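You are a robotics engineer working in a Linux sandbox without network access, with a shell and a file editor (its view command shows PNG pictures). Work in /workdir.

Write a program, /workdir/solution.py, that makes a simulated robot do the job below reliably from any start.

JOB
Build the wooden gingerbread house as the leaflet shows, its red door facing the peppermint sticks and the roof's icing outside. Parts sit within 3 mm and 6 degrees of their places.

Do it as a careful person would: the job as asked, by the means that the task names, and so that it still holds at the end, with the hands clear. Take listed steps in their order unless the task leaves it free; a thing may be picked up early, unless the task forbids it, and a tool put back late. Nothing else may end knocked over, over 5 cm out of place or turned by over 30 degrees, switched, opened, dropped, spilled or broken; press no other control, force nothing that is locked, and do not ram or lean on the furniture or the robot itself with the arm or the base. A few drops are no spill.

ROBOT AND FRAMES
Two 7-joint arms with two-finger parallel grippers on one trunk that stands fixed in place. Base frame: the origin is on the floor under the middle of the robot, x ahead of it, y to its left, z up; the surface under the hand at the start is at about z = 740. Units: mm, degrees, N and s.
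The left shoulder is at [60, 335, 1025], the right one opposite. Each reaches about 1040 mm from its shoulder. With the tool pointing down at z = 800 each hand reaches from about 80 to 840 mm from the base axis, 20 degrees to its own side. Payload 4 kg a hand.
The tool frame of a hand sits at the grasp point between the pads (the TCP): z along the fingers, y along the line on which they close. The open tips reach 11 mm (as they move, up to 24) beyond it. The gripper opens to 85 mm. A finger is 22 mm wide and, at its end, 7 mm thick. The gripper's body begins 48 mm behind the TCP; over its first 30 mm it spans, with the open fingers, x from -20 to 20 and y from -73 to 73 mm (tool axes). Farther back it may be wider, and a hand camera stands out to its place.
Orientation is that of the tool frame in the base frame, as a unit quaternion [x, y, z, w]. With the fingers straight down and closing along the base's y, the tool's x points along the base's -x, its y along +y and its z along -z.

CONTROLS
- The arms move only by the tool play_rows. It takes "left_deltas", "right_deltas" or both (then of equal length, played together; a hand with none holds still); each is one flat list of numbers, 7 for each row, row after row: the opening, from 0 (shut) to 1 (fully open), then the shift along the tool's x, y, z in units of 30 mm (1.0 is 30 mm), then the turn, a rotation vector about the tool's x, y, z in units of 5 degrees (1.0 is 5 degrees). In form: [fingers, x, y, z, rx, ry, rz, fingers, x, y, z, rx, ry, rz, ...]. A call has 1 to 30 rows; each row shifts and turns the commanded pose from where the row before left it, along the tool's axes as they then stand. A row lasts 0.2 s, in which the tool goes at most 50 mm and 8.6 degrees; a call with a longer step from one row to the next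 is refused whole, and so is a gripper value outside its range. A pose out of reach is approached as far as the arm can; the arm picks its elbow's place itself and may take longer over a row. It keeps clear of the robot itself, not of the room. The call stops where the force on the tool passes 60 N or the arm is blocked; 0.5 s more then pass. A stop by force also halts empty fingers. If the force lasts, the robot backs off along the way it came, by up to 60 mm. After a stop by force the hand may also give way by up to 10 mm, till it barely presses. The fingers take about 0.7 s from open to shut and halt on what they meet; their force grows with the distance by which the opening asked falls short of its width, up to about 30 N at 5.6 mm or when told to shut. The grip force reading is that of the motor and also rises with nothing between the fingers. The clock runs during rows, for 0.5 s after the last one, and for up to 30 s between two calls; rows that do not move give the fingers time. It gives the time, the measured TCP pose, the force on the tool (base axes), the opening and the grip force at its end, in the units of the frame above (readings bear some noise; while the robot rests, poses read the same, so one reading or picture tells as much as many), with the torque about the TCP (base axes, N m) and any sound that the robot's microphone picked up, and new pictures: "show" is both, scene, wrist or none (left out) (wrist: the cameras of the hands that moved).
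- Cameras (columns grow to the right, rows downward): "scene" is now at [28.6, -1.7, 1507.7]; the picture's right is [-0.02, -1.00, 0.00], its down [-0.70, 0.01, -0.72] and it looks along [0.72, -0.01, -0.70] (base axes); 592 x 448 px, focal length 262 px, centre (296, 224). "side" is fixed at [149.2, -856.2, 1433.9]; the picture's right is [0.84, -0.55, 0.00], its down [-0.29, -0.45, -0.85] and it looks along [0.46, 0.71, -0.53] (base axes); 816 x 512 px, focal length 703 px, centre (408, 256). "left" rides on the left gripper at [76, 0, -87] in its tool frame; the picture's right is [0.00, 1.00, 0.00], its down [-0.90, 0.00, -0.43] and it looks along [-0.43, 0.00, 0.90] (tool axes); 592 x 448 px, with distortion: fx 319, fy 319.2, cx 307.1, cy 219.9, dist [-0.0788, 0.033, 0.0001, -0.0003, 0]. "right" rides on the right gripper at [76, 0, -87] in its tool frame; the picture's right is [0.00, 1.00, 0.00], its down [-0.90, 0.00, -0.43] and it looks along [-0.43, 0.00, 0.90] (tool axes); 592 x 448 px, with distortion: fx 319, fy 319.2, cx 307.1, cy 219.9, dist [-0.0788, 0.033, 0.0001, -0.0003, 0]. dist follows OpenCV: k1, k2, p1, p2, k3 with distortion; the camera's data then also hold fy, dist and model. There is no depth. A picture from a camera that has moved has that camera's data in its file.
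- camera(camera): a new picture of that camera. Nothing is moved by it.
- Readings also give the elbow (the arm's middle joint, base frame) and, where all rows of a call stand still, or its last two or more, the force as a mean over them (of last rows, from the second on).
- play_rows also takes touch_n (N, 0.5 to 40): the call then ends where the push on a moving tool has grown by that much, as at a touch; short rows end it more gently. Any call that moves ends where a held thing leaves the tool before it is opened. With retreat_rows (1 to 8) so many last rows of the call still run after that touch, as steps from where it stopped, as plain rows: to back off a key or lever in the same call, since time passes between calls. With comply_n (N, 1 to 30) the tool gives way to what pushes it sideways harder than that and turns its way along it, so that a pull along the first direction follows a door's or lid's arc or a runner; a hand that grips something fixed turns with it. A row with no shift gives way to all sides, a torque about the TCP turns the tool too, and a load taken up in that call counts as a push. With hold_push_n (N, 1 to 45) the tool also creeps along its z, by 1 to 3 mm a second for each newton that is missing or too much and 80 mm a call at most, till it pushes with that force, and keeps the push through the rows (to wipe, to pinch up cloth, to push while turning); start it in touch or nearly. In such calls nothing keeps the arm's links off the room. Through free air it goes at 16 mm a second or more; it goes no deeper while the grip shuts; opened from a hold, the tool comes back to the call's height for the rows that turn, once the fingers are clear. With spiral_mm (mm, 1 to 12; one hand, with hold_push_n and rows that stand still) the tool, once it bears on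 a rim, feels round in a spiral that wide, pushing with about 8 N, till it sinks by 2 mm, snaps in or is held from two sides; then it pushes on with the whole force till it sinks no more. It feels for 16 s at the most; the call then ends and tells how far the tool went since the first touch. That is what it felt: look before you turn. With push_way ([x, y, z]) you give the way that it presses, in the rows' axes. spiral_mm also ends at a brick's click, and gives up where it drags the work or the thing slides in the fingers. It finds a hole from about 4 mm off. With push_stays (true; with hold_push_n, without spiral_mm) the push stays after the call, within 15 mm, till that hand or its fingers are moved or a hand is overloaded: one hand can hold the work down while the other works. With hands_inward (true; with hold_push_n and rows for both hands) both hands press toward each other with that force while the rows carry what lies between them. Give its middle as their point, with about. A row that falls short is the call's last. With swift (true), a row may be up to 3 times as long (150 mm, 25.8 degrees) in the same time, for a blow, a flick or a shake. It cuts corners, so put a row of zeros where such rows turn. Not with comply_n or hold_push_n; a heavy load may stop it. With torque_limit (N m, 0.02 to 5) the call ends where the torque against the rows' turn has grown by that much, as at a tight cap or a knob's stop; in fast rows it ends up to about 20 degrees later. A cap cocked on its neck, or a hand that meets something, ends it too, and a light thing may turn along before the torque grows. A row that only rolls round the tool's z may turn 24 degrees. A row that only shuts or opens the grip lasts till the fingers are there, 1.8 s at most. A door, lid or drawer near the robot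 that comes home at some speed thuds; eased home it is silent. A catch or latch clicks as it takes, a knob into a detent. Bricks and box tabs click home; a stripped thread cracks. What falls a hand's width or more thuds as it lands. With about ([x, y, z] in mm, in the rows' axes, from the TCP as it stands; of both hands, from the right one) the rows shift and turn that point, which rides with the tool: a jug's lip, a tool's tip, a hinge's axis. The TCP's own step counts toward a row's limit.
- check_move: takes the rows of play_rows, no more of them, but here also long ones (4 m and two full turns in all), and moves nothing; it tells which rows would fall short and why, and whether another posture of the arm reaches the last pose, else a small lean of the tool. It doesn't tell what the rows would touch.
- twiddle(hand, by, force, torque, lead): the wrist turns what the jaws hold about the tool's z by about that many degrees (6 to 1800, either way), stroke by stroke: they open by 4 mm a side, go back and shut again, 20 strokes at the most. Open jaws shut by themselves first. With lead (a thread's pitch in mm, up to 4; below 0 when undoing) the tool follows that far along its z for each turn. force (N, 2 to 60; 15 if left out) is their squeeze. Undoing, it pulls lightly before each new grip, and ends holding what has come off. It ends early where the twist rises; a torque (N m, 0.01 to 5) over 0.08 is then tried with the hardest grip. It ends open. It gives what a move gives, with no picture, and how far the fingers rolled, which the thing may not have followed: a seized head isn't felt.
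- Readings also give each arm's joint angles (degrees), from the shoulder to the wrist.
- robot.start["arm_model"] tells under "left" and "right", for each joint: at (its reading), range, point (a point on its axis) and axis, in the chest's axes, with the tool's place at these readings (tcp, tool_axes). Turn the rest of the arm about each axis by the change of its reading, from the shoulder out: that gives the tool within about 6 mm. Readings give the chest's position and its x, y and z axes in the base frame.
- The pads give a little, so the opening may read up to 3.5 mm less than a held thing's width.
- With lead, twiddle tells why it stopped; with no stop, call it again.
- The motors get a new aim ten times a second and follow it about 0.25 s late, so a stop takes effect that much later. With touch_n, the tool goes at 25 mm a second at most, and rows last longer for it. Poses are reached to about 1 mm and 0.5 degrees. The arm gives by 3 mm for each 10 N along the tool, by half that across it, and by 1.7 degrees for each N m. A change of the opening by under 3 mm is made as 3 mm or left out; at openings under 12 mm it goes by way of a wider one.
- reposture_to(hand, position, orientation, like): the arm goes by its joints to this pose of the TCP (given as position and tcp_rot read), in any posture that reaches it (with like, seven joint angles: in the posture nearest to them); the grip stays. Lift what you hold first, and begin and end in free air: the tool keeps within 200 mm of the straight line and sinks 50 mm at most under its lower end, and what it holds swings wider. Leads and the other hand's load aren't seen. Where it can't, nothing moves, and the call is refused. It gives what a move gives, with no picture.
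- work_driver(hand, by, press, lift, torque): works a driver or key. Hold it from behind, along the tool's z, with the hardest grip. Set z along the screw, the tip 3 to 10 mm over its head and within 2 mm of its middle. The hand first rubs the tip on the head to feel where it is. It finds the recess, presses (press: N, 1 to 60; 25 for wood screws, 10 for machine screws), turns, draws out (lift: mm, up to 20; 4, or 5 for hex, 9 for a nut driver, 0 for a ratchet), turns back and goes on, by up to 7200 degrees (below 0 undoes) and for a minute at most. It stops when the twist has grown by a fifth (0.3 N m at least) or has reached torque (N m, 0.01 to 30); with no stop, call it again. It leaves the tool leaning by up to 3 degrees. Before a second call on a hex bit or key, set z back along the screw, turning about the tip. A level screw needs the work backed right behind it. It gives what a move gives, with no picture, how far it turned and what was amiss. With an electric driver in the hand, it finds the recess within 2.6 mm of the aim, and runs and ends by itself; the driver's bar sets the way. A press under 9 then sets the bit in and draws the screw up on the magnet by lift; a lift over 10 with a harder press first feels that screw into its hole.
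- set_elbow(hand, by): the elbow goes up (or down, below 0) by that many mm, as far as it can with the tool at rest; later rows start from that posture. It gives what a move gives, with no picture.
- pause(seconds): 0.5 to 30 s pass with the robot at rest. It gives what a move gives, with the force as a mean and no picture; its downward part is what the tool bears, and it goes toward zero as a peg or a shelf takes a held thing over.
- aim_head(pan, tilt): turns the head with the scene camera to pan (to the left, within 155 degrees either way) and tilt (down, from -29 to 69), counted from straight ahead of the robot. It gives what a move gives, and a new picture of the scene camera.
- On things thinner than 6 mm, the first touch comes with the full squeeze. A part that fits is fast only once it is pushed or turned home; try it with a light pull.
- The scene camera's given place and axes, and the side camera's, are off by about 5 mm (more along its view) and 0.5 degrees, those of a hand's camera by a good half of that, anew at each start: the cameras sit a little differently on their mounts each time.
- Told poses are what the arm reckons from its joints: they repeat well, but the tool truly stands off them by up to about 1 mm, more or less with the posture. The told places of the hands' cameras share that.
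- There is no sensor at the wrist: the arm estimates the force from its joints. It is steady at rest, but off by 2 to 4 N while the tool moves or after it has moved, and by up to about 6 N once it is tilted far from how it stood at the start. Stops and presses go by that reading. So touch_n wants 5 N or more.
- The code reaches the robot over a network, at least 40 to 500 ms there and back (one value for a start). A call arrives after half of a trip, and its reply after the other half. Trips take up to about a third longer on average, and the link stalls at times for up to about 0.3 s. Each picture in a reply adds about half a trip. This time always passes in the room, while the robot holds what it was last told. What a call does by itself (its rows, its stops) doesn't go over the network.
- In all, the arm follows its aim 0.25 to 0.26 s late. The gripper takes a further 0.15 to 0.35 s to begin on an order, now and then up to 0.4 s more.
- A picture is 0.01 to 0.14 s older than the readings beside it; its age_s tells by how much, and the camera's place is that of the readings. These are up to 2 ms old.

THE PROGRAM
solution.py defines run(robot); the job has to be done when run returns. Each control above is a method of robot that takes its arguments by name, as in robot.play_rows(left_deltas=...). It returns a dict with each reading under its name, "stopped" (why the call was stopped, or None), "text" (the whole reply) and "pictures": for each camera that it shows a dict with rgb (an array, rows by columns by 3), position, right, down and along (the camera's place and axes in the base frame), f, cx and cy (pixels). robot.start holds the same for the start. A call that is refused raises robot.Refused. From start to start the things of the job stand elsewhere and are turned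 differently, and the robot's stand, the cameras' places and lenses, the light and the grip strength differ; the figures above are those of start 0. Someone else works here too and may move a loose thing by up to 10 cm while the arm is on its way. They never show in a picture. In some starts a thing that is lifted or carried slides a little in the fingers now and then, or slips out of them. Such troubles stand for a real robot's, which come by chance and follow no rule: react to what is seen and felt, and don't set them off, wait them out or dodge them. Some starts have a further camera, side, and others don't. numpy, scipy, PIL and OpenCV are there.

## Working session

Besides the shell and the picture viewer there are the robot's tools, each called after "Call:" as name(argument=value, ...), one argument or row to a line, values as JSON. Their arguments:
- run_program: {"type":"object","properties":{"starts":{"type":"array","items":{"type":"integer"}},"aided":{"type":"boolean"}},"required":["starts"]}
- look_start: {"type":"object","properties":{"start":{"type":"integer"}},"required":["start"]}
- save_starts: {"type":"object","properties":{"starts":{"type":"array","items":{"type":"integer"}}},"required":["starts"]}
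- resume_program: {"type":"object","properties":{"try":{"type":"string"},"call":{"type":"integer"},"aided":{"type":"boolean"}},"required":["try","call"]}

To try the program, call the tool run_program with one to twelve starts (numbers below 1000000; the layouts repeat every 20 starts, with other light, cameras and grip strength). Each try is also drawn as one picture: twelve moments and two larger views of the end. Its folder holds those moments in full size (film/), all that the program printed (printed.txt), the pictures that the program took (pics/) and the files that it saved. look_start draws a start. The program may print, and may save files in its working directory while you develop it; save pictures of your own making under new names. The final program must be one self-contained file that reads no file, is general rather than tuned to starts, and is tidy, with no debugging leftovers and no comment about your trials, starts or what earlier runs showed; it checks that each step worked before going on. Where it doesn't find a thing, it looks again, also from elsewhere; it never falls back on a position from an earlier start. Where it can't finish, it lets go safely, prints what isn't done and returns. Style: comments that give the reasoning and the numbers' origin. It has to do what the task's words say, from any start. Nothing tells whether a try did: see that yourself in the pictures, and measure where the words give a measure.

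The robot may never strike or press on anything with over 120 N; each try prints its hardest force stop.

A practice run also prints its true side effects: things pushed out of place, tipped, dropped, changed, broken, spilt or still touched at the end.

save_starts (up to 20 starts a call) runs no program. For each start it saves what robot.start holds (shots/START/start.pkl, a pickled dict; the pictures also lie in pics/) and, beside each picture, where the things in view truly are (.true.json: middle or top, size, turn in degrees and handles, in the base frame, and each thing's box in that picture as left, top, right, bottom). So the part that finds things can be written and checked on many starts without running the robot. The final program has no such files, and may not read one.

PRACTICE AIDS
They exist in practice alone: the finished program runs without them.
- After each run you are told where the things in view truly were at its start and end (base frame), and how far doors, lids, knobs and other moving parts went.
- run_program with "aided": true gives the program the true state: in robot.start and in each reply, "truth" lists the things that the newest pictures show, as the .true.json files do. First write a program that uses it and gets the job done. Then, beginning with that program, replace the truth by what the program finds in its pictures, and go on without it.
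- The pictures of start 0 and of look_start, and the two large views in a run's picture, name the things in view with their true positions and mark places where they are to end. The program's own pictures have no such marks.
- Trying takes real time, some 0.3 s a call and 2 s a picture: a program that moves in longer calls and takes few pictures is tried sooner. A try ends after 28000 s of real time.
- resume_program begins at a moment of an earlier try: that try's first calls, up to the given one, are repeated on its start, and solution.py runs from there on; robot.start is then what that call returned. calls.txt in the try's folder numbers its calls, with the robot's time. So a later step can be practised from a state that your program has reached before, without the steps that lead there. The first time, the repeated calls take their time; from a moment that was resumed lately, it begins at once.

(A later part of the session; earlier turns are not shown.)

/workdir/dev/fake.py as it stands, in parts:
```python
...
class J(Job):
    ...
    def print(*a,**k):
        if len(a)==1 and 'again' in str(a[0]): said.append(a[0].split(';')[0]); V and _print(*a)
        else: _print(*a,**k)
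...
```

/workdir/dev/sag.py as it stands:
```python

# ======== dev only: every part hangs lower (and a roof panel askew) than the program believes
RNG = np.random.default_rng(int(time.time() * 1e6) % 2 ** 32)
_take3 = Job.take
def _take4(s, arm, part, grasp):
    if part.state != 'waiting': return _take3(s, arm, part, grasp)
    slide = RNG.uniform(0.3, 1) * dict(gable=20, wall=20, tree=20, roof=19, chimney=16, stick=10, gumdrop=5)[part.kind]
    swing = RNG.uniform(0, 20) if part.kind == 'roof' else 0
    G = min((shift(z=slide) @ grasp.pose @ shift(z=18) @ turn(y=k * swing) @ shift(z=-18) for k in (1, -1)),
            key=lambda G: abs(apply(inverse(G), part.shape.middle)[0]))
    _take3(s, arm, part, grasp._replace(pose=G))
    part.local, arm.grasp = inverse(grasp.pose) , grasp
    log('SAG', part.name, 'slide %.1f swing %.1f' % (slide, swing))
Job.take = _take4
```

View /workdir/v/m.png

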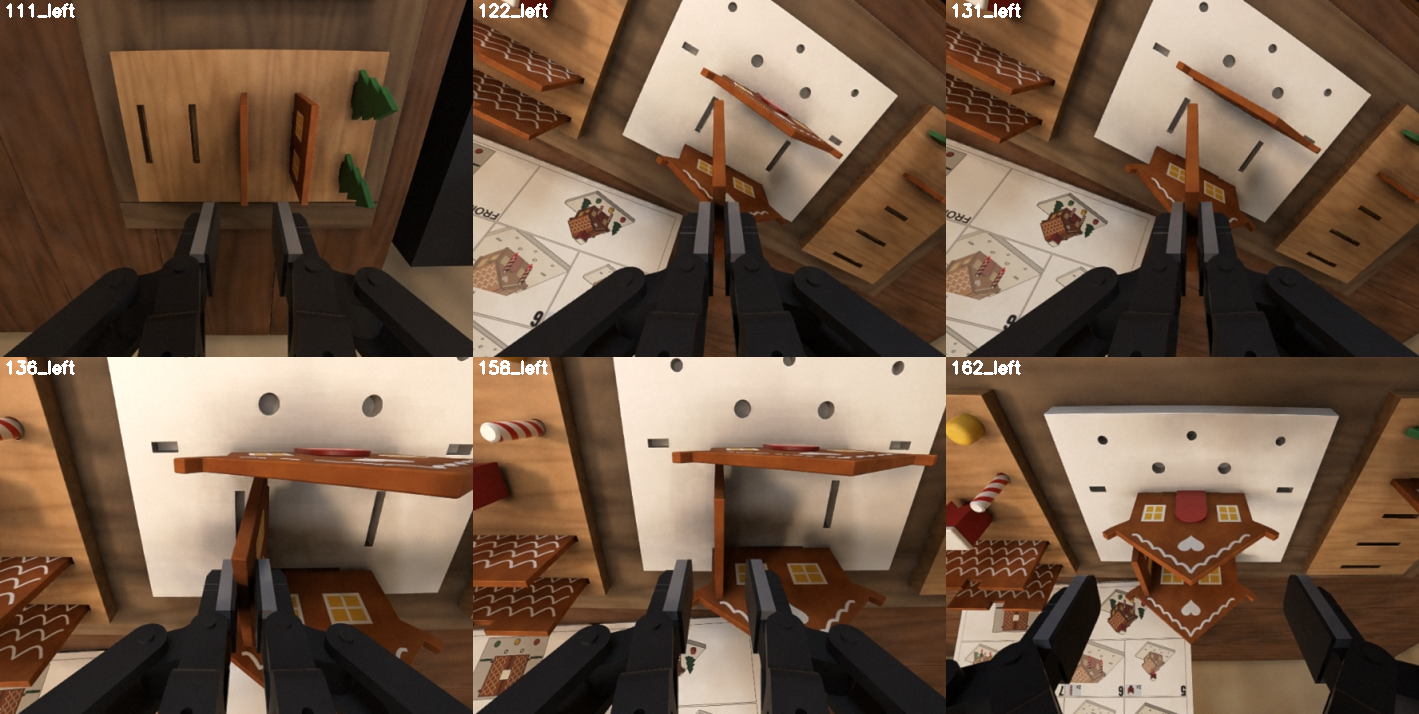

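```bash
cd /workdir && cat dev/mid3.py; cat dev/rec.py; grep -c . runs/065_start237/calls.txt; grep -n camera runs/065_start237/calls.txt | head -30; cat runs/065_start237/pics/122_left.json
```

```text
# ======== dev only: sets the state up by hand for a resume of a plain try
import json
def _pic(run, n):
    import glob
    f = glob.glob('/workdir/runs/%s/pics/%03d_*.png' % (run, n))[0]
    d = json.load(open(f.replace('.png', '.json'))); d['rgb'] = cv2.imread(f)[:, :, ::-1].copy(); return d
def _restore(s, run, base, right, left):
    s.lay_out(shift(*base))
    for arm, ns in ((s.right, right), (s.left, left)):
        pics = iter(ns)
        def look(a):
            v = View(_pic(run, next(pics)), a.mount, a.white, a.world)
            v.hands = [Body('hand', gripper(50), v.told @ inverse(Arm.CAMERA))]; return v
        s.look, s.travel = look, lambda *a, **k: None
        s.calibrate(arm, None if arm is s.right else s.kit.base.pose)
        if arm is s.right: s.lay_out(s.kit.base.pose)
        del s.look, s.travel
    for arm in s.arms:
        arm.read(s.robot.start); arm.opening = arm.width; arm.is_wound_up = False
def _prepare(s, attempt):
    _restore(s, '047_start206', (449, 50, 774), (12, 18, 23, 28), (35, 40, 45, 50))
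    for p in s.kit.parts[:5]: p.parent, p.local, p.state = s.kit.base, p.place, 'placed'
    p, arm = s.kit.parts[5], s.right
    g = placing_grasps(p, -1)[0]
    p.parent, p.local, p.state = arm.hand, inverse(g.pose), 'held'
    arm.load, arm.grasp, arm.opening = p, g, 0
Job.prepare = _prepare
import pickle, time
np.set_printoptions(suppress=True, precision=2, linewidth=200)
class Rec:
    """dev only: records every call so a run can be replayed offline"""
    def __init__(s, robot):
        s._r = robot; s.Refused = robot.Refused; s.start = robot.start
        s._f = open('rec.pkl', 'wb'); s._dump(('start', {}, s._pack(robot.start)))
    def _dump(s, x): pickle.dump(x, s._f); s._f.flush()
    def _pack(s, r):
        r = dict(r)
        if r.get('pictures'):
            r['pictures'] = {k: {**p, 'rgb': cv2.imencode('.png', np.asarray(p['rgb']))[1]} for k, p in r['pictures'].items()}
        return r
    def __getattr__(s, name):
        f = getattr(s._r, name)
        def call(**kw):
            try: r = f(**kw)
            except s.Refused as e:
                s._dump((name, kw, ('refused', str(e)))); raise
            s._dump((name, kw, s._pack(r))); return r
        return call
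561
10:10 20.8 s camera
14:14 28.4 s camera
18:18 35.2 s camera
22:22 41.1 s camera
28:28 52.0 s camera
32:32 58.7 s camera
36:36 64.7 s camera
40:40 70.7 s camera
44:44 76.3 s camera
53:53 91.5 s camera
57:57 95.7 s camera
63:63 105.7 s camera
67:67 110.2 s camera
76:76 125.7 s camera
80:80 129.8 s camera
86:86 139.7 s camera
90:90 144.1 s camera
99:99 160.1 s camera
107:107 175.8 s camera
111:111 182.2 s camera
130:130 215.4 s camera
134:134 219.4 s camera
138:138 225.7 s camera
142:142 232.0 s camera
146:146 235.8 s camera
150:150 242.4 s camera
154:154 248.7 s camera
158:158 259.0 s camera
162:162 265.3 s camera
166:166 271.6 s camera
{"position": [364.4, -72.0, 1069.9], "right": [-0.5036, 0.8639, -0.0026], "down": [0.7769, 0.4541, 0.4362], "along": [0.378, 0.2177, -0.8998], "f": 319.0, "cx": 307.1, "cy": 219.9, "fy": 319.2, "dist": [-0.0788, 0.033, 0.0001, -0.0003, 0], "model": "radial", "age_s": 0.044}
```

```bash
cd /workdir && cat > solution.py <<'EOF'
def run(robot):
    print(robot.start['text'][:1500])
    r = robot.camera(camera='left')
    for t in r.get('truth', []):
        if 'gable' in t['name'] or 'wall' in t['name']: print(t['name'], t['centre'], t['yaw'], t['tilt'])
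EOF
```

```text
(no output)
```

Call:
resume_program(
  try="065_start237",
  call=100,
  aided=true,
)

```text
start 237: the program ran to its end; ended at 163 s after 1 calls; force stops 0; side effects: house wall0 is still touched; picture: runs/066_start237/film.png
truly, at the start (base frame, mm): door gable middle [462.0, 250.0, 825.0], turned -90.0 degrees; window gable middle [514.0, 250.0, 825.0], turned -90.0 degrees; side wall panel middle [414.0, 250.0, 799.0], turned -90.0 degrees; side wall panel middle [364.0, 250.0, 799.0], turned -90.0 degrees; roof panel middle [517.0, -250.0, 801.0], turned -90.0 degrees; roof panel middle [467.0, -250.0, 801.0], turned -90.0 degrees; chimney middle [404.0, -250.0, 792.0], turned -90.0 degrees; fir tree middle [309.0, 290.0, 802.0], turned -90.0 degrees; fir tree middle [309.0, 210.0, 802.0], turned -90.0 degrees; peppermint stick middle [364.0, -195.0, 790.0], turned -90.0 degrees; peppermint stick middle [364.0, -305.0, 790.0], turned -90.0 degrees; red gumdrop middle [309.0, -305.0, 777.0], turned -90.0 degrees; yellow gumdrop middle [309.0, -195.0, 777.0], turned -90.0 degrees; green gumdrop middle [309.0, -250.0, 777.0], turned -90.0 degrees; slotted block middle [409.0, 250.0, 763.0], turned -90.0 degrees; snow base middle [399.0, 0.0, 764.0], turned -90.0 degrees
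truly, at the end (base frame, mm): door gable middle [377.0, 0.0, 827.0], turned -90.0 degrees; window gable middle [480.0, 1.0, 827.0], turned -90.0 degrees; side wall panel middle [430.0, -36.0, 817.0], turned -149.0 degrees; side wall panel middle [364.0, 250.0, 799.0], turned -90.0 degrees; roof panel middle [517.0, -250.0, 801.0], turned -90.0 degrees; roof panel middle [467.0, -250.0, 801.0], turned -90.0 degrees; chimney middle [404.0, -250.0, 792.0], turned -90.0 degrees; fir tree middle [309.0, 290.0, 802.0], turned -90.0 degrees; fir tree middle [309.0, 210.0, 802.0], turned -90.0 degrees; peppermint stick middle [364.0, -195.0, 790.0], turned -90.0 degrees; peppermint stick middle [364.0, -305.0, 790.0], turned -90.0 degrees; red gumdrop middle [309.0, -305.0, 777.0], turned -90.0 degrees; yellow gumdrop middle [309.0, -195.0, 777.0], turned -90.0 degrees; green gumdrop middle [309.0, -250.0, 777.0], turned -90.0 degrees; snow base middle [399.0, 0.0, 764.0], turned -90.0 degrees; oak pastry board middle [409.0, 0.0, 747.0], turned -90.0 degrees
time_s: 162.5
left_position: [427.6, -43.6, 884.6]
left_tcp_rot: [-0.255, 0.967, -0.014, 0.002]
left_force: [-5.4, -4.4, 28.0]
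left_ft_torque: [-0.34, 0.4, 0.19]
left_grip_width: 5.9
left_grasp_force: 19.5
left_joint angles: [20.6, 44.4, -43.6, 84.6, 32.5, 62.5, 80.1]
left_elbow: [334.8, 234.1, 1328.0]
right_position: [428.3, -310.4, 1013.5]
right_tcp_rot: [0.708, 0.706, 0.0, 0.001]
right_force: [-0.2, 0.0, -0.5]
right_ft_torque: [0.02, -0.11, -0.07]
right_grip_width: 50.3
right_grasp_force: 0.0
right_joint angles: [-29.6, 14.4, -40.6, 100.0, 10.1, 69.2, 76.1]
right_elbow: [144.0, -386.0, 1433.1]
left joints allow a turn about the tool's z of: [110.0, -330.0]
chest position: [-0.4, -0.2, 1024.8]
chest axes: [[1.0, 0.0, 0.0005], [0.0, 1.0, 0.0001], [-0.0005, -0.0001, 1.0]]
head pan, tilt: [-1.5, 59.0]
door gable [377.0, 0.0, 827.0] -90.0 6
window gable [480.0, 1.0, 827.0] -90.0 6
side wall panel [429.0, -37.0, 817.0] -150.0 20
side wall panel [364.0, 250.0, 799.0] -90.0 0
```

Call:
resume_program(
  try="065_start237",
  call=98,
  aided=true,
)

```text
start 237: the program ran to its end; ended at 160 s after 1 calls; force stops 0; side effects: house wall0 is still touched; picture: runs/067_start237/film.png
truly, at the start (base frame, mm): door gable middle [462.0, 250.0, 825.0], turned -90.0 degrees; window gable middle [514.0, 250.0, 825.0], turned -90.0 degrees; side wall panel middle [414.0, 250.0, 799.0], turned -90.0 degrees; side wall panel middle [364.0, 250.0, 799.0], turned -90.0 degrees; roof panel middle [517.0, -250.0, 801.0], turned -90.0 degrees; roof panel middle [467.0, -250.0, 801.0], turned -90.0 degrees; chimney middle [404.0, -250.0, 792.0], turned -90.0 degrees; fir tree middle [309.0, 290.0, 802.0], turned -90.0 degrees; fir tree middle [309.0, 210.0, 802.0], turned -90.0 degrees; peppermint stick middle [364.0, -195.0, 790.0], turned -90.0 degrees; peppermint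 stick middle [364.0, -305.0, 790.0], turned -90.0 degrees; red gumdrop middle [309.0, -305.0, 777.0], turned -90.0 degrees; yellow gumdrop middle [309.0, -195.0, 777.0], turned -90.0 degrees; green gumdrop middle [309.0, -250.0, 777.0], turned -90.0 degrees; slotted block middle [409.0, 250.0, 763.0], turned -90.0 degrees; snow base middle [399.0, 0.0, 764.0], turned -90.0 degrees
truly, at the end (base frame, mm): door gable middle [383.0, 0.0, 827.0], turned -90.0 degrees; window gable middle [474.0, 1.0, 827.0], turned -90.0 degrees; side wall panel middle [430.0, -33.0, 913.0], turned -150.0 degrees; side wall panel middle [364.0, 250.0, 799.0], turned -90.0 degrees; roof panel middle [517.0, -250.0, 801.0], turned -90.0 degrees; roof panel middle [467.0, -250.0, 801.0], turned -90.0 degrees; chimney middle [404.0, -250.0, 792.0], turned -90.0 degrees; fir tree middle [309.0, 290.0, 802.0], turned -90.0 degrees; fir tree middle [309.0, 210.0, 802.0], turned -90.0 degrees; peppermint stick middle [364.0, -195.0, 790.0], turned -90.0 degrees; peppermint stick middle [364.0, -305.0, 790.0], turned -90.0 degrees; red gumdrop middle [309.0, -305.0, 777.0], turned -90.0 degrees; yellow gumdrop middle [309.0, -195.0, 777.0], turned -90.0 degrees; green gumdrop middle [309.0, -250.0, 777.0], turned -90.0 degrees; snow base middle [399.0, 0.0, 764.0], turned -90.0 degrees; oak pastry board middle [409.0, 0.0, 747.0], turned -90.0 degrees
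time_s: 159.9
left_position: [429.6, -33.9, 983.1]
left_tcp_rot: [-0.261, 0.965, -0.001, 0.004]
left_force: [-0.2, 0.1, -0.7]
left_mean force: [-0.17, 0.1, -0.7]
left_ft_torque: [0.01, 0.09, 0.18]
left_grip_width: 5.9
left_grasp_force: 19.4
left_joint angles: [19.8, 38.7, -46.7, 74.9, 28.1, 77.7, 83.8]
left_elbow: [306.9, 248.9, 1356.0]
right_position: [429.0, -310.2, 1013.2]
right_tcp_rot: [0.708, 0.707, 0.0, 0.001]
right_force: [-0.3, 0.4, -0.2]
right_mean force: [-0.38, 0.3, -0.26]
right_ft_torque: [-0.08, -0.14, -0.07]
right_grip_width: 50.3
right_grasp_force: 0.0
right_joint angles: [-29.6, 14.4, -40.6, 100.0, 10.1, 69.2, 76.1]
right_elbow: [144.2, -386.3, 1432.8]
chest position: [0.1, -0.1, 1024.8]
chest axes: [[1.0, 0.0, 0.0], [0.0, 1.0, 0.0], [0.0, 0.0, 1.0]]
head pan, tilt: [-1.5, 59.0]
door gable [383.0, 0.0, 827.0] -90.0 0
window gable [474.0, 1.0, 827.0] -90.0 0
side wall panel [430.0, -33.0, 913.0] -150.0 24
side wall panel [364.0, 250.0, 799.0] -90.0 0
```

```bash
cd /workdir && grep -n "wall" src/[b-d]_*.py; grep -n "def placing_grasps" -A32 src/d_*.py
```

```text
src/b_models.py:219:def wall():
src/d_kit.py:49:        # The leaflets lean back somewhere behind the board, and a wall runs along the table's left end.
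src/d_kit.py:51:        side_wall = box('room', (-900, 600), (630, 700), (-40, 1200))
src/d_kit.py:52:        self.backdrop = Body('backdrop', Shape([leaflets, side_wall]), np.eye(4), self.board)
src/d_kit.py:64:            Part('right wall', 'wall', wall(), left, shift(5), shift(HOUSE_X, -50) @ turn(z=-90)),
src/d_kit.py:65:            Part('left wall', 'wall', wall(), left, shift(-45), shift(HOUSE_X, 50) @ turn(z=-90)),
src/d_kit.py:100:        gable=(98, 0, 0, 32, 6), wall=(58, 0, 0, 26, 6), tree=(58, 0, 0, 26, 6),
src/d_kit.py:114:        wall=[(0, 0, -6, 'y', 44), (0, 0, 27, 'z', 78), (0, 30, 33, 'z', 66), (0, -30, 33, 'z', 66),
src/d_kit.py:123:    if part.kind in ('gable', 'wall', 'tree', 'roof'):
97:def placing_grasps(part, side):
98-    """How the hand of this side holds a part to place it: from above, in each of its like turns."""
99-    height, aside, tilt, opening, width = dict(
100-        gable=(98, 0, 0, 32, 6), wall=(58, 0, 0, 26, 6), tree=(58, 0, 0, 26, 6),
101-        roof=(66, 22, 0, 26, 6),            # beside the notch
102-        chimney=(50, 0, 0, 50, 30),
103-        stick=(50, 7, -14, 30, 12),         # for these the hand leans back from the roof's overhang
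104-        gumdrop=(30.5, 4, -12, 36, 21))[part.kind]
105-    tool = FINGERS_DOWN @ turn(y=tilt) @ shift(aside)
106-    return [Grasp(shift(z=height) @ turn(z=yaw + 90 * side) @ tool, opening, width, True) for yaw in part.turns]
107-
108-
109-def pinches(part):
110-    """Where a part has two parallel faces: a pose midway between them, with y across them, and their distance."""
111-    across = dict(x=turn(z=90), y=turn(), z=turn(x=90))
112-    listed = dict(
113-        gable=[(0, 0, -6, 'y', 60)],
114-        wall=[(0, 0, -6, 'y', 44), (0, 0, 27, 'z', 78), (0, 30, 33, 'z', 66), (0, -30, 33, 'z', 66),
115-              (0, 0, 22, 'y', 81.8)],
116-        tree=[(0, 0, -6, 'y', 16), (0, 0, 0, 'y', 23.6)],
117-        roof=[*((5.5, y, 27.5, 'z', 8) for y in (-25, 0, 25)),
118-              *((0, y, 29.5, 'z', 83) for y in (-56, -40, -24, 24, 40, 56)), (0, 0, 24, 'z', 72)],
119-        chimney=[(0, 0, -4, 'x', 16), (0, 0, -4, 'y', 14), (0, 0, 30, 'x', 29.6), (0, 0, 24, 'y', 32),
120-                 (0, 0, 19.75, 'z', 63.5)],
121-        stick=[(0, 0, z, 'y', 12) for z in (-4, 8, 24, 40)] + [(0, 0, 17.75, 'z', 59.5)],
122-        gumdrop=[(0, 0, -6, 'y', 8), (0, 0, 7, 'y', 21.5), (0, 0, 4.5, 'z', 32)])[part.kind]
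123-    if part.kind in ('gable', 'wall', 'tree', 'roof'):
124-        listed += [(0, y, z, 'x', PLATE) for y in range(-54, 55, 18) for z in range(-4, 110, 18)
125-                   if (part.shape.heights(np.insert(circle(y, z, 4, 4), 0, 0, 1)) < 0).all()]
126-    spins = [0]
127-    if part.is_round:       # all round if it stands; as it lies, level across it, a little off that, and square to it
128-        spins = np.arange(0, 180, 30) if abs(part.pose[2, 2]) > 0.8 else vec(0, 20, -20, 90)
129-        spins = spins + np.degrees(np.arctan2(part.pose[2, 1], part.pose[2, 0]))
```

Call:
resume_program(
  try="065_start237",
  call=95,
  aided=true,
)

```text
start 237: the program ran to its end; ended at 153 s after 1 calls; force stops 0; side effects: house wall0 is still touched; picture: runs/068_start237/film.png
truly, at the start (base frame, mm): door gable middle [462.0, 250.0, 825.0], turned -90.0 degrees; window gable middle [514.0, 250.0, 825.0], turned -90.0 degrees; side wall panel middle [414.0, 250.0, 799.0], turned -90.0 degrees; side wall panel middle [364.0, 250.0, 799.0], turned -90.0 degrees; roof panel middle [517.0, -250.0, 801.0], turned -90.0 degrees; roof panel middle [467.0, -250.0, 801.0], turned -90.0 degrees; chimney middle [404.0, -250.0, 792.0], turned -90.0 degrees; fir tree middle [309.0, 290.0, 802.0], turned -90.0 degrees; fir tree middle [309.0, 210.0, 802.0], turned -90.0 degrees; peppermint stick middle [364.0, -195.0, 790.0], turned -90.0 degrees; peppermint stick middle [364.0, -305.0, 790.0], turned -90.0 degrees; red gumdrop middle [309.0, -305.0, 777.0], turned -90.0 degrees; yellow gumdrop middle [309.0, -195.0, 777.0], turned -90.0 degrees; green gumdrop middle [309.0, -250.0, 777.0], turned -90.0 degrees; slotted block middle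 [409.0, 250.0, 763.0], turned -90.0 degrees; snow base middle [399.0, 0.0, 764.0], turned -90.0 degrees
truly, at the end (base frame, mm): door gable middle [383.0, 0.0, 827.0], turned -90.0 degrees; window gable middle [474.0, 1.0, 827.0], turned -90.0 degrees; side wall panel middle [414.0, 250.0, 820.0], turned -90.0 degrees; side wall panel middle [364.0, 250.0, 799.0], turned -90.0 degrees; roof panel middle [517.0, -250.0, 801.0], turned -90.0 degrees; roof panel middle [467.0, -250.0, 801.0], turned -90.0 degrees; chimney middle [404.0, -250.0, 792.0], turned -90.0 degrees; fir tree middle [309.0, 290.0, 802.0], turned -90.0 degrees; fir tree middle [309.0, 210.0, 802.0], turned -90.0 degrees; peppermint stick middle [364.0, -195.0, 790.0], turned -90.0 degrees; peppermint stick middle [364.0, -305.0, 790.0], turned -90.0 degrees; red gumdrop middle [309.0, -305.0, 777.0], turned -90.0 degrees; yellow gumdrop middle [309.0, -195.0, 777.0], turned -90.0 degrees; green gumdrop middle [309.0, -250.0, 777.0], turned -90.0 degrees; slotted block middle [409.0, 250.0, 763.0], turned -90.0 degrees; slotted block middle [409.0, -250.0, 763.0], turned -90.0 degrees
time_s: 152.1
left_position: [414.1, 250.1, 850.3]
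left_tcp_rot: [0.707, -0.707, 0.0, -0.005]
left_force: [0.4, 0.6, -2.3]
left_ft_torque: [-0.16, 0.06, -0.02]
left_grip_width: 5.9
left_grasp_force: 19.5
left_joint angles: [-8.5, 27.2, -28.7, 117.9, 21.0, 39.6, 56.1]
left_elbow: [246.8, 364.1, 1400.0]
right_position: [428.8, -310.4, 1013.3]
right_tcp_rot: [0.708, 0.706, 0.0, 0.001]
right_force: [-0.4, 0.6, -0.2]
right_ft_torque: [-0.09, -0.08, -0.05]
right_grip_width: 50.3
right_grasp_force: 0.0
right_joint angles: [-29.6, 14.4, -40.6, 100.0, 10.1, 69.2, 76.1]
right_elbow: [144.0, -386.0, 1433.1]
left joints allow a turn about the tool's z of: [170.0, -320.0]
chest position: [0.1, -0.1, 1024.8]
chest axes: [[1.0, 0.0, 0.0], [0.0, 1.0, 0.0], [0.0, 0.0, 1.0]]
head pan, tilt: [-1.5, 59.0]
door gable [383.0, 0.0, 827.0] -90.0 0
window gable [474.0, 1.0, 827.0] -90.0 0
side wall panel [414.0, 250.0, 820.0] -90.0 0
side wall panel [364.0, 250.0, 799.0] -90.0 0
```

```bash
cd /workdir && sed -n 200,245p src/b_models.py; cat src/c_*.py
```

```text
ROOF_LENGTH = 83.0


def gable(with_door):
    hook = [(55.7, 48.2), (76, 65.3), (71.5, 70.1), (55.7, 56.7)]
    peak = [(-55.7, 56.7), (55.7, 56.7), HOOK, (0, APEX), HOOK * (-1, 1)]
    outlines = (rectangle(-55.7, 55.7, 0, 56.7), hook, mirrored(hook), peak)
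    solids = [tab(60)] + [prism('ginger', outline) for outline in outlines]
    u, t = np.linspace(-5, 5, 61), np.linspace(0, 2 * np.pi, 32, endpoint=False)
    scallops = stroke(np.c_[9.86 * u, 110.8 - 8.28 * abs(u) - 3.4 * abs(np.sin(np.pi * u))], 2.8)
    heart = np.c_[16 * np.sin(t) ** 3, 13 * np.cos(t) - 5 * np.cos(2 * t) - 2 * np.cos(3 * t) - np.cos(4 * t)]
    icing = [('icing', scallops), ('icing', 0.67 * heart + (0, 80.6))]
    if with_door:
        arch = [(15.5 * np.cos(a), 38.8 + 15.5 * np.sin(a)) for a in np.linspace(0, np.pi, 9)]
        solids.append(prism('door', [(-15.5, 0), (15.5, 0), *arch], -6, -3))
        return Shape(solids, [Print(0, -3, *icing, *windows(24.5, 45, 24.5, 50.9))])
    return Shape(solids, [Print(0, x, *icing, *windows(8.8, 36.1, 24.5, 50.9)) for x in (-3, 3)])


def wall():
    return Shape([tab(44), prism('ginger', rectangle(-40.9, 40.9, 0, 66))],
                 [Print(0, x, *windows(6.9, 29.3, 19.1, 46.6)) for x in (-3, 3)])


def tree():
    tiers = ((22.7, 6.2, 9.1, 28.3), (17.7, 28.3, 6.2, 48.4), (12.7, 48.4, 0.2, 71.3))
    return Shape([tab(16), prism('fir', rectangle(-11.8, 11.8, 0, 6.2))]
                 + [prism('fir', [(-a, low), (a, low), (b, high), (-b, high)]) for a, low, b, high in tiers], spacing=1)


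def roof():
    """A panel with a notch for the chimney, icing on its front and a batten on its back."""
    top = ROOF_LENGTH - TAB
    u = np.linspace(-3, 3, 61)
    icing = [('icing', stroke(np.c_[19.6 * u, 54.5 - 15.8 * row - 10.2 * abs(np.sin(np.pi * (u + row / 2)))], 2.7))
             for row in range(4)]
    batten = Solid('ginger', *(np.insert(rectangle(-y, y, 23.5, 31.5), 0, x, 1) for x, y in ((3, 41), (8, 38))))
    ridge = [box('ginger', (-3, 3), y, (top - 11, top)) for y in ((-62.3, -9.5), (9.5, 62.3))]
    return Shape([box('ginger', (-3, 3), (-62.3, 62.3), (-TAB, top - 11)), batten, *ridge], [Print(0, -3, *icing)])


def chimney():
    """Its underside is cut to straddle the ridge; the tenon goes into the panels' notches."""
    half = [(0, 17.5), (16, 4.5), (16, 47), (0, 47)]
    return Shape([prism('brick', half, -14.8, 14.8), prism('brick', mirrored(half), -14.8, 14.8),
                  box('brick', (-8, 8), (-7, 7), (-TAB, 17.5)),


# ---------------------------------------------------------------- seeing

PIXEL_CENTRE = 0.5      # the cameras' data count from the first pixel's corner, OpenCV from its middle


class View:
    """A picture with its camera. The camera's told pose is corrected by `world` and by `mount`."""

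    def __init__(self, picture, mount=np.eye(4), white=(200, 200, 200), world=np.eye(4)):
        self.hands = []     # as they stood when it was taken
        axes = np.array([picture[k] for k in ('right', 'down', 'along')], float).T
        self.told = world @ pose(picture['position'], Rotation.from_matrix(axes).as_matrix())
        self.pose = self.told @ mount
        self.focal = vec(picture['f'], picture.get('fy', picture['f']))
        self.centre = vec(picture['cx'], picture['cy']) - PIXEL_CENTRE
        self.dist = np.array(picture.get('dist', np.zeros(5)), float)
        self.raw = np.asarray(picture['rgb'], np.float32)
        self.rgb = cv2.GaussianBlur(self.raw, (0, 0), 0.6) * (200 / np.array(white, np.float32))
        self.size = np.array(self.rgb.shape[1::-1])

    def distort(self, x, y):
        k1, k2, p1, p2, k3 = self.dist
        r2 = np.minimum(x * x + y * y, 4)
        gain = 1 + r2 * (k1 + r2 * (k2 + r2 * k3))
        return x * gain + 2 * p1 * x * y + p2 * (r2 + 2 * x * x), y * gain + p1 * (r2 + 2 * y * y) + 2 * p2 * x * y

    def project(self, points):
        local = apply(inverse(self.pose), points)
        depth = np.maximum(local[..., 2], 1e-3)
        return np.stack(self.distort(local[..., 0] / depth, local[..., 1] / depth), -1) * self.focal + self.centre

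    def rays(self, pixels):
        aim = (pixels - self.centre) / self.focal
        flat = aim.copy()
        for _ in range(6):
            flat += aim - np.stack(self.distort(flat[..., 0], flat[..., 1]), -1)
        return unit(np.concatenate([flat, np.ones_like(flat[..., :1])], -1)) @ self.pose[:3, :3].T

    def shows(self, pixels, margin=2):
        return ((pixels > margin) & (pixels < self.size - 1 - margin)).all(-1)

    def sample(self, pixels, image=None):
        """The picture's values at these pixels (at most 30000 by 30000 of them)."""
        image = self.rgb if image is None else image
        grid = np.clip(pixels, -10, 5000).astype(np.float32).reshape(len(pixels), -1, 2)
        values = cv2.remap(image, grid, None, cv2.INTER_LINEAR, borderMode=cv2.BORDER_REPLICATE)
        return values.reshape(pixels.shape[:-1] + image.shape[2:])


def cast(view, pixels, bodies):
    """What these pixels ought to show: distance, index of the body (or -1), paint and colour."""
    rays = view.rays(pixels)
    distance = np.full(len(rays), 1e5)
    owner = np.full(len(rays), -1)
    paint = np.full(len(rays), PAINT['room'])
    upward = np.ones(len(rays))
    for index, body in enumerate(bodies):
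        T, shape = body.pose, body.shape
        eye = apply(inverse(T), view.pose[:3, 3])
        to_middle = body.middle - view.pose[:3, 3]
        beyond = to_middle @ to_middle - shape.radius ** 2
        near = np.flatnonzero(rays @ to_middle > np.sqrt(beyond)) if beyond > 0 else np.arange(len(rays))
        if not len(near):
            continue
        local = rays[near] @ T[:3, :3]
        for solid in shape.solids:
            height = solid.planes[:, :3] @ eye + solid.planes[:, 3]
            facing = height > 0
            if not facing.any():
                continue
            closing = -solid.planes[:, :3] @ local.T
            entries = height[facing, None] / np.maximum(closing[facing], 1e-9)
            enter = entries.max(0)
            leave = (height[~facing, None] / np.minimum(closing[~facing], -1e-9)).min(0)
            hit = np.flatnonzero((enter < leave) & (enter < distance[near]))
            rows = near[hit]
            distance[rows], owner[rows], paint[rows] = enter[hit], index, solid.paint
            upward[rows] = (solid.planes[facing, :3] @ T[2, :3])[entries[:, hit].argmax(0)]
        if shape.prints:
            hit = np.flatnonzero(owner[near] == index)
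            paints = paint[near[hit]]
            for figure in shape.prints:
                figure.paint_over(eye + local[hit] * distance[near[hit], None], paints)
            paint[near[hit]] = paints
    # The light comes from above: upright faces show about 0.6 of a top face's brightness.
    return distance, owner, paint, COLOURS[paint] * (0.62 + 0.38 * np.maximum(upward, -0.5))[:, None]


def tint_first(contrast):
    """Plays down brightness, which shadows change, against tint, which they don't."""
    return contrast - 0.6 * contrast.mean(-1, keepdims=True)


class Edges:
    """The edges of some bodies that a view ought to show, and the like edges near them in its picture."""

    CANDIDATES = 3

    def __init__(self, view, bodies, scene, reach):
        self.view, scene = view, scene + view.hands
        points = np.vstack([apply(b.pose, b.shape.edges[:, :3]) for b in bodies])
        ways, faces = (np.vstack([b.shape.edges[:, k:k + 3] @ b.pose[:3, :3].T for b in bodies]) for k in (3, 6))
        pixels = view.project(points)
        tangent = view.project(points + ways) - pixels
        sight = points - view.pose[:3, 3]
        distance = np.linalg.norm(sight, axis=1)
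        # Edges that point at the camera tell nothing, nor do prints seen edge-on;
        # of the rest, one point in 3 px is enough.
        speed = np.linalg.norm(tangent, axis=1)
        spacing = np.concatenate([np.full(len(b.shape.edges), b.shape.spacing) for b in bodies])
        keep = view.shows(pixels, 4) & (speed * distance > 0.25 * view.focal[0])
        keep &= ~faces.any(1) | (abs((faces * sight).sum(1)) > 0.15 * distance)
        keep &= (np.arange(len(points)) * 0.618034) % 1 < speed * spacing / 3
        keep[keep] = cast(view, pixels[keep], scene)[0] > distance[keep] - 0.3
        points, pixels, normal = points[keep], pixels[keep], unit(tangent[keep])[:, ::-1] * (-1, 1)
        # Only clean steps count, with one colour for 1.7 px on either side.
        beside = pixels[:, None] + vec(-1.7, -0.4, 0.4, 1.7)[:, None] * normal[:, None]
        _, _, paint, colour = cast(view, beside.reshape(-1, 2), scene)
        colour = colour.reshape(-1, 4, 3)
        contrast = tint_first((colour[:, 2] - colour[:, 1]) / (colour[:, 2] + colour[:, 1]))
        wider = tint_first((colour[:, 3] - colour[:, 0]) / (colour[:, 3] + colour[:, 0]))
        strength = np.linalg.norm(contrast, axis=1)
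        keep = (strength > 0.1) & (np.linalg.norm(wider - contrast, axis=1) < 0.5 * strength)
        keep &= (paint.reshape(-1, 4) != PAINT['hand']).all(1)      # the hands are modelled too roughly
        self.points, self.pixels, self.normal = points[keep], pixels[keep], normal[keep]
        self.count = keep.sum()
        self.found = self.merit = np.zeros((0, self.CANDIDATES))
        if self.count:
            self.search(contrast[keep], reach)

    def search(self, contrast, reach):
        """Looks across each edge, `reach` px either way, for steps of the expected colour."""
        across = np.arange(-reach - 2, reach + 2.1, 0.5)
        line = self.pixels[:, None] + across[:, None] * self.normal[:, None]
        tangent = self.normal[:, None, ::-1] * (1, -1)
        profile = sum(self.view.sample(line + k * tangent) for k in (-1.2, 0, 1.2)) / 3
        before, after = profile[:, :-6], profile[:, 6:]
        strength = np.linalg.norm(contrast, axis=1, keepdims=True)
        seen = tint_first((after - before) / (after + before + 16))
        agreeing = (seen * contrast[:, None]).sum(2) / strength
        # A step counts fully from half the expected strength on, and less the more its colour differs.
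        merit = np.clip(agreeing / np.minimum(0.5 * strength, 0.15), 0, 1)
        merit *= (agreeing / (np.linalg.norm(seen, axis=2) + 0.01)) ** 2
        # It lies where the slope peaks, which a parabola through three samples gives to a fraction of a pixel.
        level = (after + before).mean(1) + 16
        slope = ((profile[:, 5:-1] - profile[:, 1:-5]) * (tint_first(contrast) / level)[:, None]).sum(2)
        left, middle, right = slope[:, :-2], slope[:, 1:-1], slope[:, 2:]
        merit = np.where((middle > left) & (middle >= right) & (merit[:, 1:-1] > 0.25), merit[:, 1:-1], 0)
        place = across[4:-4] + 0.25 * (left - right) / np.minimum(left + right - 2 * middle, -1e-9)
        best = np.argsort(-merit * (1 - 0.3 * abs(across[4:-4]) / reach), axis=1)[:, :self.CANDIDATES]
        self.found, self.merit = np.take_along_axis(place, best, 1), np.take_along_axis(merit, best, 1)

    def rates(self, frame):
        """How many px each edge moves across itself per mm and degree of a step in `frame`."""
        moved = (apply(frame @ step_pose(step) @ inverse(frame), self.points) for step in np.eye(6) * 0.02)
        return np.stack([((self.view.project(p) - self.pixels) * self.normal).sum(1) / 0.02 for p in moved], 1)


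class Fit:
    """Moves a body, with what rides on it, till its edges lie on those in the pictures.

    `doubt` is how far off it may be (mm and degrees, along and about the axes of `frame`).
    Afterwards `match` is the share of its edges that were found within a pixel, `count` their
    number, `step` the move and `information` the inverse covariance that the pictures alone give.
    """

    NOISE = 1.0     # px; about three times the scatter, as neighbours on an edge err alike

    def __init__(self, body, views, scene, doubt, frame=None, riders=(), reaches=(6, 3)):
        start = body.pose
        frame = start if frame is None else frame
        prior = np.diag(1 / np.array(doubt, float) ** 2)
        self.step, self.match, self.count, self.information = np.zeros(6), 0.0, 0, np.zeros((6, 6))
        for reach in reaches:
            self.edges = [Edges(view, [body, *riders], scene, reach) for view in views]
            self.count = sum(e.count for e in self.edges)
            if self.count < 8:
                self.match = 0.0
                break
            rates = np.vstack([e.rates(frame @ step_pose(self.step)) for e in self.edges])
            found = np.vstack([e.found for e in self.edges])
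            merit = np.vstack([e.merit for e in self.edges])
            self.step = self.step + self.solve(rates, found, merit, prior, reach)
            body.put(frame @ step_pose(self.step) @ inverse(frame) @ start, body.parent)

    def solve(self, rates, found, merit, prior, reach):
        """Weighted least squares, in which each edge's pull narrows on its nearest candidate."""
        change = np.zeros(6)
        for width in np.r_[np.geomspace(0.7 * reach, 0.6, 10), 0.6, 0.6]:
            miss = found - (rates @ change)[:, None]
            like = merit * np.exp(-0.5 * (miss / width) ** 2)
            share = like / (like.sum(1, keepdims=True) + 0.15)
            weight = 1 / max(self.NOISE, width) ** 2
            self.information = weight * (rates.T * share.sum(1)) @ rates
            pull = weight * rates.T @ (share * found).sum(1) - prior @ self.step
            change = np.linalg.solve(self.information + prior, pull)
        self.match = ((merit > 0) & (abs(miss) < 1)).any(1).mean()
        return change


def sweep(view, body, riders, span, turns, step):
    """Slides and turns a flat holder to where the picture is most like it; gives the likeness (-1 to 1).

    The pattern is the holder with its parts and a 25 mm rim of the board, as this view would show them.
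    """
    T, shape = body.pose, body.shape
    # A golden-ratio lattice has no rows that could line up with the holder's edges.
    lattice = np.outer(np.arange(700) + 0.5, (1 / 700, 0.618034, 0)) % 1
    pixels = view.project(apply(T, (shape.low - 25 + lattice * (shape.high - shape.low + 50)) * (1, 1, 0)))
    ground = Body('ground', Shape([box('board', (-400, 400), (-400, 400), (-30, shape.low[2]))]), T)
    distance, owner, _, colour = cast(view, pixels, [ground, body, *riders])
    points = apply(inverse(T), view.pose[:3, 3] + view.rays(pixels) * distance[:, None])[owner >= 0]
    pattern = tint_first(np.log(colour[owner >= 0]))
    blur = 0.4 * step * view.focal[0] / np.linalg.norm(T[:3, 3] - view.pose[:3, 3])
    image = tint_first(np.log(cv2.GaussianBlur(view.rgb, (0, 0), blur) + 10))
    grid = np.stack(np.meshgrid(*(np.arange(0, n, 4.0) for n in view.size)), -1)
    free = (cast(view, grid.reshape(-1, 2), view.hands)[1] < 0).reshape(grid.shape[:2]).astype(np.float32)
    offsets = np.arange(-span, span + 0.1, step)
    offsets = np.array([(x, y, 0) for x in offsets for y in offsets])
    best = -1.0
    for yaw in turns:
        at = view.project(apply(T @ turn(z=yaw), points) + offsets[:, None])
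        weight = (view.shows(at) * view.sample(at / 4, free))[..., None]
        total = weight.sum(1, keepdims=True) + 1
        seen = view.sample(at, image)
        seen, expected = (c - (c * weight).sum(1, keepdims=True) / total for c in (seen, pattern))
        likeness = (weight * seen * expected).sum((1, 2)) / np.sqrt(
            (weight * seen ** 2).sum((1, 2)) * (weight * expected ** 2).sum((1, 2)) + 1e-6)
        likeness *= np.minimum(1, total[:, 0, 0] / (0.45 * len(points)))
        if likeness.max() > best:
            best = likeness.max()
            body.put(pose(offsets[likeness.argmax()]) @ T @ turn(z=yaw), None)
    return best


class Evidence:
    """How much likelier each pixel of a view is under each of a part's paints than under the known scene."""

    def __init__(self, view, part, scene):
        self.view = view
        grid = np.stack(np.meshgrid(*(np.arange(0, n, 2.0) for n in view.size)), -1)
        expected = cast(view, grid.reshape(-1, 2), scene + view.hands)
        depth, _, paint, colour = (column.reshape(grid.shape[:2] + column.shape[1:]) for column in expected)
        mute = np.isin(paint, (PAINT['hand'], PAINT['room']))
        self.depth = np.where(cv2.dilate(mute.astype(np.uint8), np.ones((5, 5))), 0, depth)
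        rgb = view.rgb[::2, ::2]
        # The known scene gets the benefit of a few pixels' doubt, and any pixel may be some unknown thing.
        known = np.max([self.likelihood(rgb, np.roll(colour, (a, b), (0, 1)), 0.05)
                        for a in (-1, 0, 1) for b in (-1, 0, 1)], 0)
        known = np.maximum(known, -3)
        # A stick's white sides take on the tint of what is near; it is then known by its stripes.
        least = -2.5
        if part.kind == 'stick':
            unexpected = self.stripiness(rgb) - cv2.dilate(self.stripiness(colour), np.ones((3, 3)))
            least = np.clip(unexpected / 0.012 - 2.5, least, 2)
        self.gains = np.zeros((len(PAINTS), *known.shape), np.float32)
        for number in np.unique(part.shape.skin[2]):
            gain = np.maximum(self.likelihood(rgb, 0.9 * COLOURS[number], 0.08) - known, least)
            self.gains[number] = cv2.GaussianBlur(gain, (0, 0), 0.6)

    @staticmethod
    def stripiness(rgb):
        redness = np.log((rgb[..., 0] + 30) / (rgb[..., 1] + 30))
        return cv2.GaussianBlur(abs(redness - cv2.GaussianBlur(redness, (0, 0), 1.5)), (0, 0), 1)

    @staticmethod
    def likelihood(rgb, colour, spread):
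        """As a logarithm. Tint keeps within `spread` but for the grain, and may deepen in shadow,
        where the light has come by way of like faces; brightness rises by some 50 % or falls by more."""
        size = np.linalg.norm(rgb, axis=-1) + 1
        light = np.log(size / np.linalg.norm(colour, axis=-1) / 0.75)
        deepened = colour ** (1 + 0.7 * np.clip(-light, 0, 1)[..., None])
        tint = np.minimum(*(np.linalg.norm(unit(rgb) - unit(c), axis=-1) for c in (colour, deepened)))
        return -0.5 * ((tint / (spread + 2 / size)) ** 2 + (light / np.where(light > 0, 0.55, 0.75)) ** 2)

    def gain(self, points, paints, normals=None):
        """The gain at these points, 0 where they would be hidden; with normals, weighted by the pixels they cover."""
        pixels = self.view.project(points)
        column, row = np.moveaxis(np.clip(pixels / 2 + 0.5, 0, self.view.size // 2 - 1).astype(int), -1, 0)
        way = self.view.pose[:3, 3] - points
        distance = np.sqrt(np.einsum('...i,...i', way, way))
        gain = (self.view.shows(pixels) & (distance < self.depth[row, column] + 3)) * self.gains[paints, row, column]
        if normals is None:
            return gain
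        facing = np.maximum(np.einsum('...i,...i', way, normals), 0) / distance
        return gain * facing * (300 / np.maximum(distance, 100)) ** 2


class Search:
    """Looks in some views for a part that may lie anyhow among some points (`cells`):
    poses climb at random toward covering the most evidence."""

    def __init__(self, part, views, scene, cells):
        self.shape, self.cells, self.random = part.shape, cells, np.random.default_rng(part.troubles)
        self.evidence = [Evidence(view, part, scene) for view in views]
        # How far it is to the nearest thing, in steps of 5 mm; a part that isn't held rests on something.
        self.corner = cells.min(0) - self.shape.radius
        ticks = (np.arange(low, high, 5) for low, high in zip(self.corner, cells.max(0) + self.shape.radius))
        grid = np.stack(np.meshgrid(*ticks, indexing='ij'), -1)
        self.room = np.full(grid.shape[:3], 0.0 if part.state == 'held' else 60.0)
        for body in scene if part.state != 'held' else ():
            local = apply(inverse(body.pose), grid)
            near = ((local > body.shape.low - 60) & (local < body.shape.high + 60)).all(-1)
            self.room[near] = np.minimum(self.room[near], body.shape.heights(local[near]))

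    def scores(self, middles, turns, count):
        points, normals, paints = (column[:count] for column in self.shape.skin)
        matrices = turns.as_matrix().transpose(0, 2, 1)
        points, normals = (points - self.shape.middle) @ matrices + middles[:, None], normals @ matrices
        score = np.mean([evidence.gain(points, paints, normals).mean(1) for evidence in self.evidence], 0)
        steps = np.clip((points - self.corner) / 5 + 0.5, 0, np.array(self.room.shape) - 1).astype(int)
        room = self.room[tuple(np.moveaxis(steps, -1, 0))]
        amiss = np.maximum(abs(room.min(1)) - 6, 0) / 30 + 3 * (room < -3).mean(1)
        return score - (abs(score) + 0.02) * np.minimum(amiss, 2)

    def climb(self, middles, turns, keep, count, stride, swing):
        """Climbs from the best `keep` poses, judged by `count` points; gives them back with their scores."""
        best = self.scores(middles, turns, count)
        order = np.argsort(-best)[:keep]
        middles, turns, best = middles[order], turns[order], best[order]
        for _ in range(24):
            scale = self.random.uniform(0.2, 1, (len(best), 1))
            moved = middles + scale * self.random.normal(0, stride * self.shape.radius, middles.shape)
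            swung = Rotation.from_rotvec(scale * self.random.normal(0, swing, middles.shape), degrees=True) * turns
            tried = self.scores(moved, swung, count)
            better = tried > best
            middles[better], turns[better], best[better] = moved[better], swung[better], tried[better]
        return middles, turns, best

    def poses(self):
        """Likely poses of the part, the best first."""
        paints = np.unique(self.shape.skin[2])
        votes = sum(np.max([evidence.gain(self.cells, paint) for paint in paints], 0) for evidence in self.evidence)
        votes = np.maximum(votes, 0.01) ** 3
        middles = self.cells[self.random.choice(len(votes), 6000, p=votes / votes.sum())]
        # Half of the poses start flat on a side or an edge, as most things come to lie.
        yaws = Rotation.from_euler('z', self.random.uniform(0, 360, 3000), degrees=True)
        flat = yaws * Rotation.create_group('O')[self.random.integers(24, size=3000)]
        turns = Rotation.concatenate([flat, Rotation.random(3000, random_state=self.random)])
        # Ever fewer poses are judged ever more finely.
        for stage in ((1500, 60, 0.2, 30), (600, 120, 0.15, 20), (150, 250, 0.08, 10), (30, 500, 0.04, 5)):
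            middles, turns, best = self.climb(middles, turns, *stage)
        # Parts look much alike when turned over or round, so the best pose is tried in all those ways, and upright.
        first = best.argmax()
        over = Rotation.from_euler('zx', list(itertools.product(range(0, 360, 90), range(0, 360, 30))), degrees=True)
        upright = Rotation.from_euler('z', range(0, 360, 30), degrees=True)
        turns = Rotation.concatenate([turns[first] * over, upright, turns])
        middles = np.vstack([np.tile(middles[first], (len(over) + len(upright), 1)), middles])
        for count, stride, swing in ((250, 0.2, 4), (250, 0.1, 3), (500, 0.04, 2)):
            middles, turns, best = self.climb(middles, turns, len(middles), count, stride, swing)
        return [pose(middles[k], turns[k].as_matrix()) @ pose(-self.shape.middle)
                for k in np.argsort(-best) if best[k] >= best.max() - 0.45 * abs(best.max())]


def best_fit(part, views, scene, guesses):
    """Fits the part from each guessed pose that is unlike those before, and leaves it where most edges match."""
    fits, tried = [], []
    pads = np.mgrid[-11:12:2, 0:1, -12:25:2].reshape(3, -1).T       # the plane midway between them
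    for T in guesses:
        turns = (0, 180) if part.kind == 'stick' else part.turns
        if len(tried) < 25 and not any(mm < 12 and degrees < 15 for U in tried for yaw in turns
                                       for mm, degrees in [apart(T @ turn(z=yaw), U)]):
            tried.append(T)
            part.put(T, part.parent)
            fit = Fit(part, views, scene, (3, 3, 3, 5, 5, 5), T @ pose(part.shape.middle), reaches=(10, 6, 3))
            # No two parts can fill the same room, and a held part must lie between the pads.
            skin = apply(part.pose, part.shape.skin[0][:400])
            inside = sum((body.shape.heights(apply(inverse(body.pose), skin)) < -1).mean()
                         for body in scene if isinstance(body, Part) and body is not part)
            is_possible = part.state != 'held' or part.shape.heights(apply(inverse(part.local), pads)).min() < 0
            # Where a part isn't, up to 0.45 of its edges are found by chance; a held one is known to be there.
            chance = 0.1 if part.state == 'held' else 0.45
            fits.append(((is_possible, fit.count * (fit.match - chance - 3 * inside)), fit, part.pose))
    _, fit, T = max(fits, key=lambda entry: entry[0])
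    part.put(T, part.parent)
    return fit


def locate(part, views, scene, cells, guesses=()):
    """Puts the part where the views show it, among these points or at a guessed pose, and gives the fit."""
    others = [body for body in scene if body is not part]
    best_fit(part, views, others + [part], [*guesses, *Search(part, views, others, cells).poses()])
    middle = pose(part.shape.middle * (0, 1, 1))
    flips = (turn(), turn(x=180), turn(y=180), turn(z=180))
    return best_fit(part, views, others + [part], [part.pose @ middle @ flip @ inverse(middle) for flip in flips])
```

```bash
cd /workdir && cp keep/solution_065.py solution.py && ls dev; cat dev/sag2.py; echo; cat dev/replay.py 2>/dev/null | head -60; nproc; ls runs | grep -c . ; ls runs | tail -32 | tr '\n' ' '
```

```text
P.json
base.py
both.sh
cal.py
dbg.py
drop.py
drop2.py
drop3.py
drop4.py
e1.py
e2.py
e3.py
e4.py
e5.py
e6.py
e7.py
ed.py
fake.py
found.pkl
hyb.py
last.py
lds.py
lg.sh
lib.py
logm.py
mid.py
mid2.py
mid3.py
mid4.py
mk.sh
mkhold.py
mkload.py
mkload2.py
mksmp.py
mont.py
mounts.pkl
old_e_arm.py
pm.py
pv.py
r1.py
r2.py
rec.py
replay.py
sag.py
sag2.py
sagsum.py
shapes.py
smp.py
smp2.py
stop1.py
t1.py
t10.py
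t11.py
t12.py
t13.py
t14.py
t15.py
t16.py
t17.py
t18.py
t19.py
t2.py
t20.py
t21.py
t22.py
t23.py
t24.py
t25.py
t26.py
t27.py
t28.py
t29.py
t3.py
t30.py
t31.py
t32.py
t33.py
t34.py
t35.py
t36.py
t37.py
t38.py
t39.py
t4.py
t40.py
t41.py
t42.py
t43.py
t44.py
t45.py
t46.py
t47.py
t48.py
t49.py
t5.py
t50.py
t51.py
t52.py
t53.py
t54.py
t55.py
t56.py
t57.py
t58.py
t59.py
t6.py
t60.py
t61.py
t62.py
t63.py
t64.py
t65.py
t66.py
t67.py
t68.py
t69.py
t7.py
t70.py
t8.py
t9.py
tr.py
vis.py
x1.py
x2.py

# ======== dev only: as sag.py, but the look doesn't notice (as with a slide after the look)
RNG = np.random.default_rng(int(time.time() * 1e6) % 2 ** 32)
_take3 = Job.take
def _take4(s, arm, part, grasp):
    part.blind = False
    if part.state != 'waiting' or part.kind == 'roof': return _take3(s, arm, part, grasp)
    slide = RNG.uniform(0.35, 1) * dict(gable=16, wall=16, tree=16, chimney=14, stick=12, gumdrop=6)[part.kind]
    _take3(s, arm, part, grasp._replace(pose=shift(z=slide) @ grasp.pose))
    part.local, arm.grasp, part.blind = inverse(grasp.pose), grasp, True
    log('SAG', part.name, 'slide %.1f swing %.1f' % (slide, 0))
Job.take = _take4
_lal = Job.look_at_load
def _lal2(s, arm):
    part, held = arm.load, arm.load.pose
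    r = _lal(s, arm)
    if not getattr(part, 'blind', False): return r
    part.put(held, arm.hand); part.blind = False
    return 0.0
Job.look_at_load = _lal2

# replays a recorded run through the current library; job is left at the state of call `upto`
class Stop(BaseException): pass
class Replay:
    class Refused(Exception): pass
    def __init__(s, run, upto):
        s.R = records(run); s.start = s.R[0][2]; s.k = 0; s.upto = upto
    def __getattr__(s, name):
        def call(**kw):
            while True:
                if s.k >= s.upto or s.k + 1 >= len(s.R): raise Stop()
                s.k += 1
                n, k, r = s.R[s.k]
                if n == name: break
                if name == 'check_move': s.k -= 1; return dict(text='')
                if n != 'check_move': print('MISMATCH', s.k, n, name); raise Stop()
            if isinstance(r, tuple): raise s.Refused(r[1])
            return r
        return call
VIEWS = {}
def replay(run, upto):
    robot = Replay(run, upto); job = Job(robot)
    look = job.look
    def look2(arm):
        v = look(arm); VIEWS[robot.k] = v; return v
    job.look = look2
    try: job.build()
    except Stop: pass
    return job
def keep_state(job, name):
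    B = [job.kit.board, *job.kit.holders, *job.kit.parts]
    pickle.dump(([(b.name, b.local, b.parent.name if b.parent else None, getattr(b, 'state', None)) for b in B],
                 {k: (v.__dict__ | dict(hands=[(h.shape.corners[:, 1].max(), h.pose) for h in v.hands])) for k, v in list(VIEWS.items())[-8:]}), open(name, 'wb'))
2
236
058_start219 059_start219 060_start219 061_start219 062_start220 062_start221 062_start222 062_start223 062_start224 062_start225 062_start226 062_start227 062_start228 062_start229 063_start220 064_start184 064_start195 064_start206 064_start220 065_start230 065_start231 065_start232 065_start233 065_start234 065_start235 065_start236 065_start237 065_start238 065_start239 066_start237 067_start237 068_start237 
```

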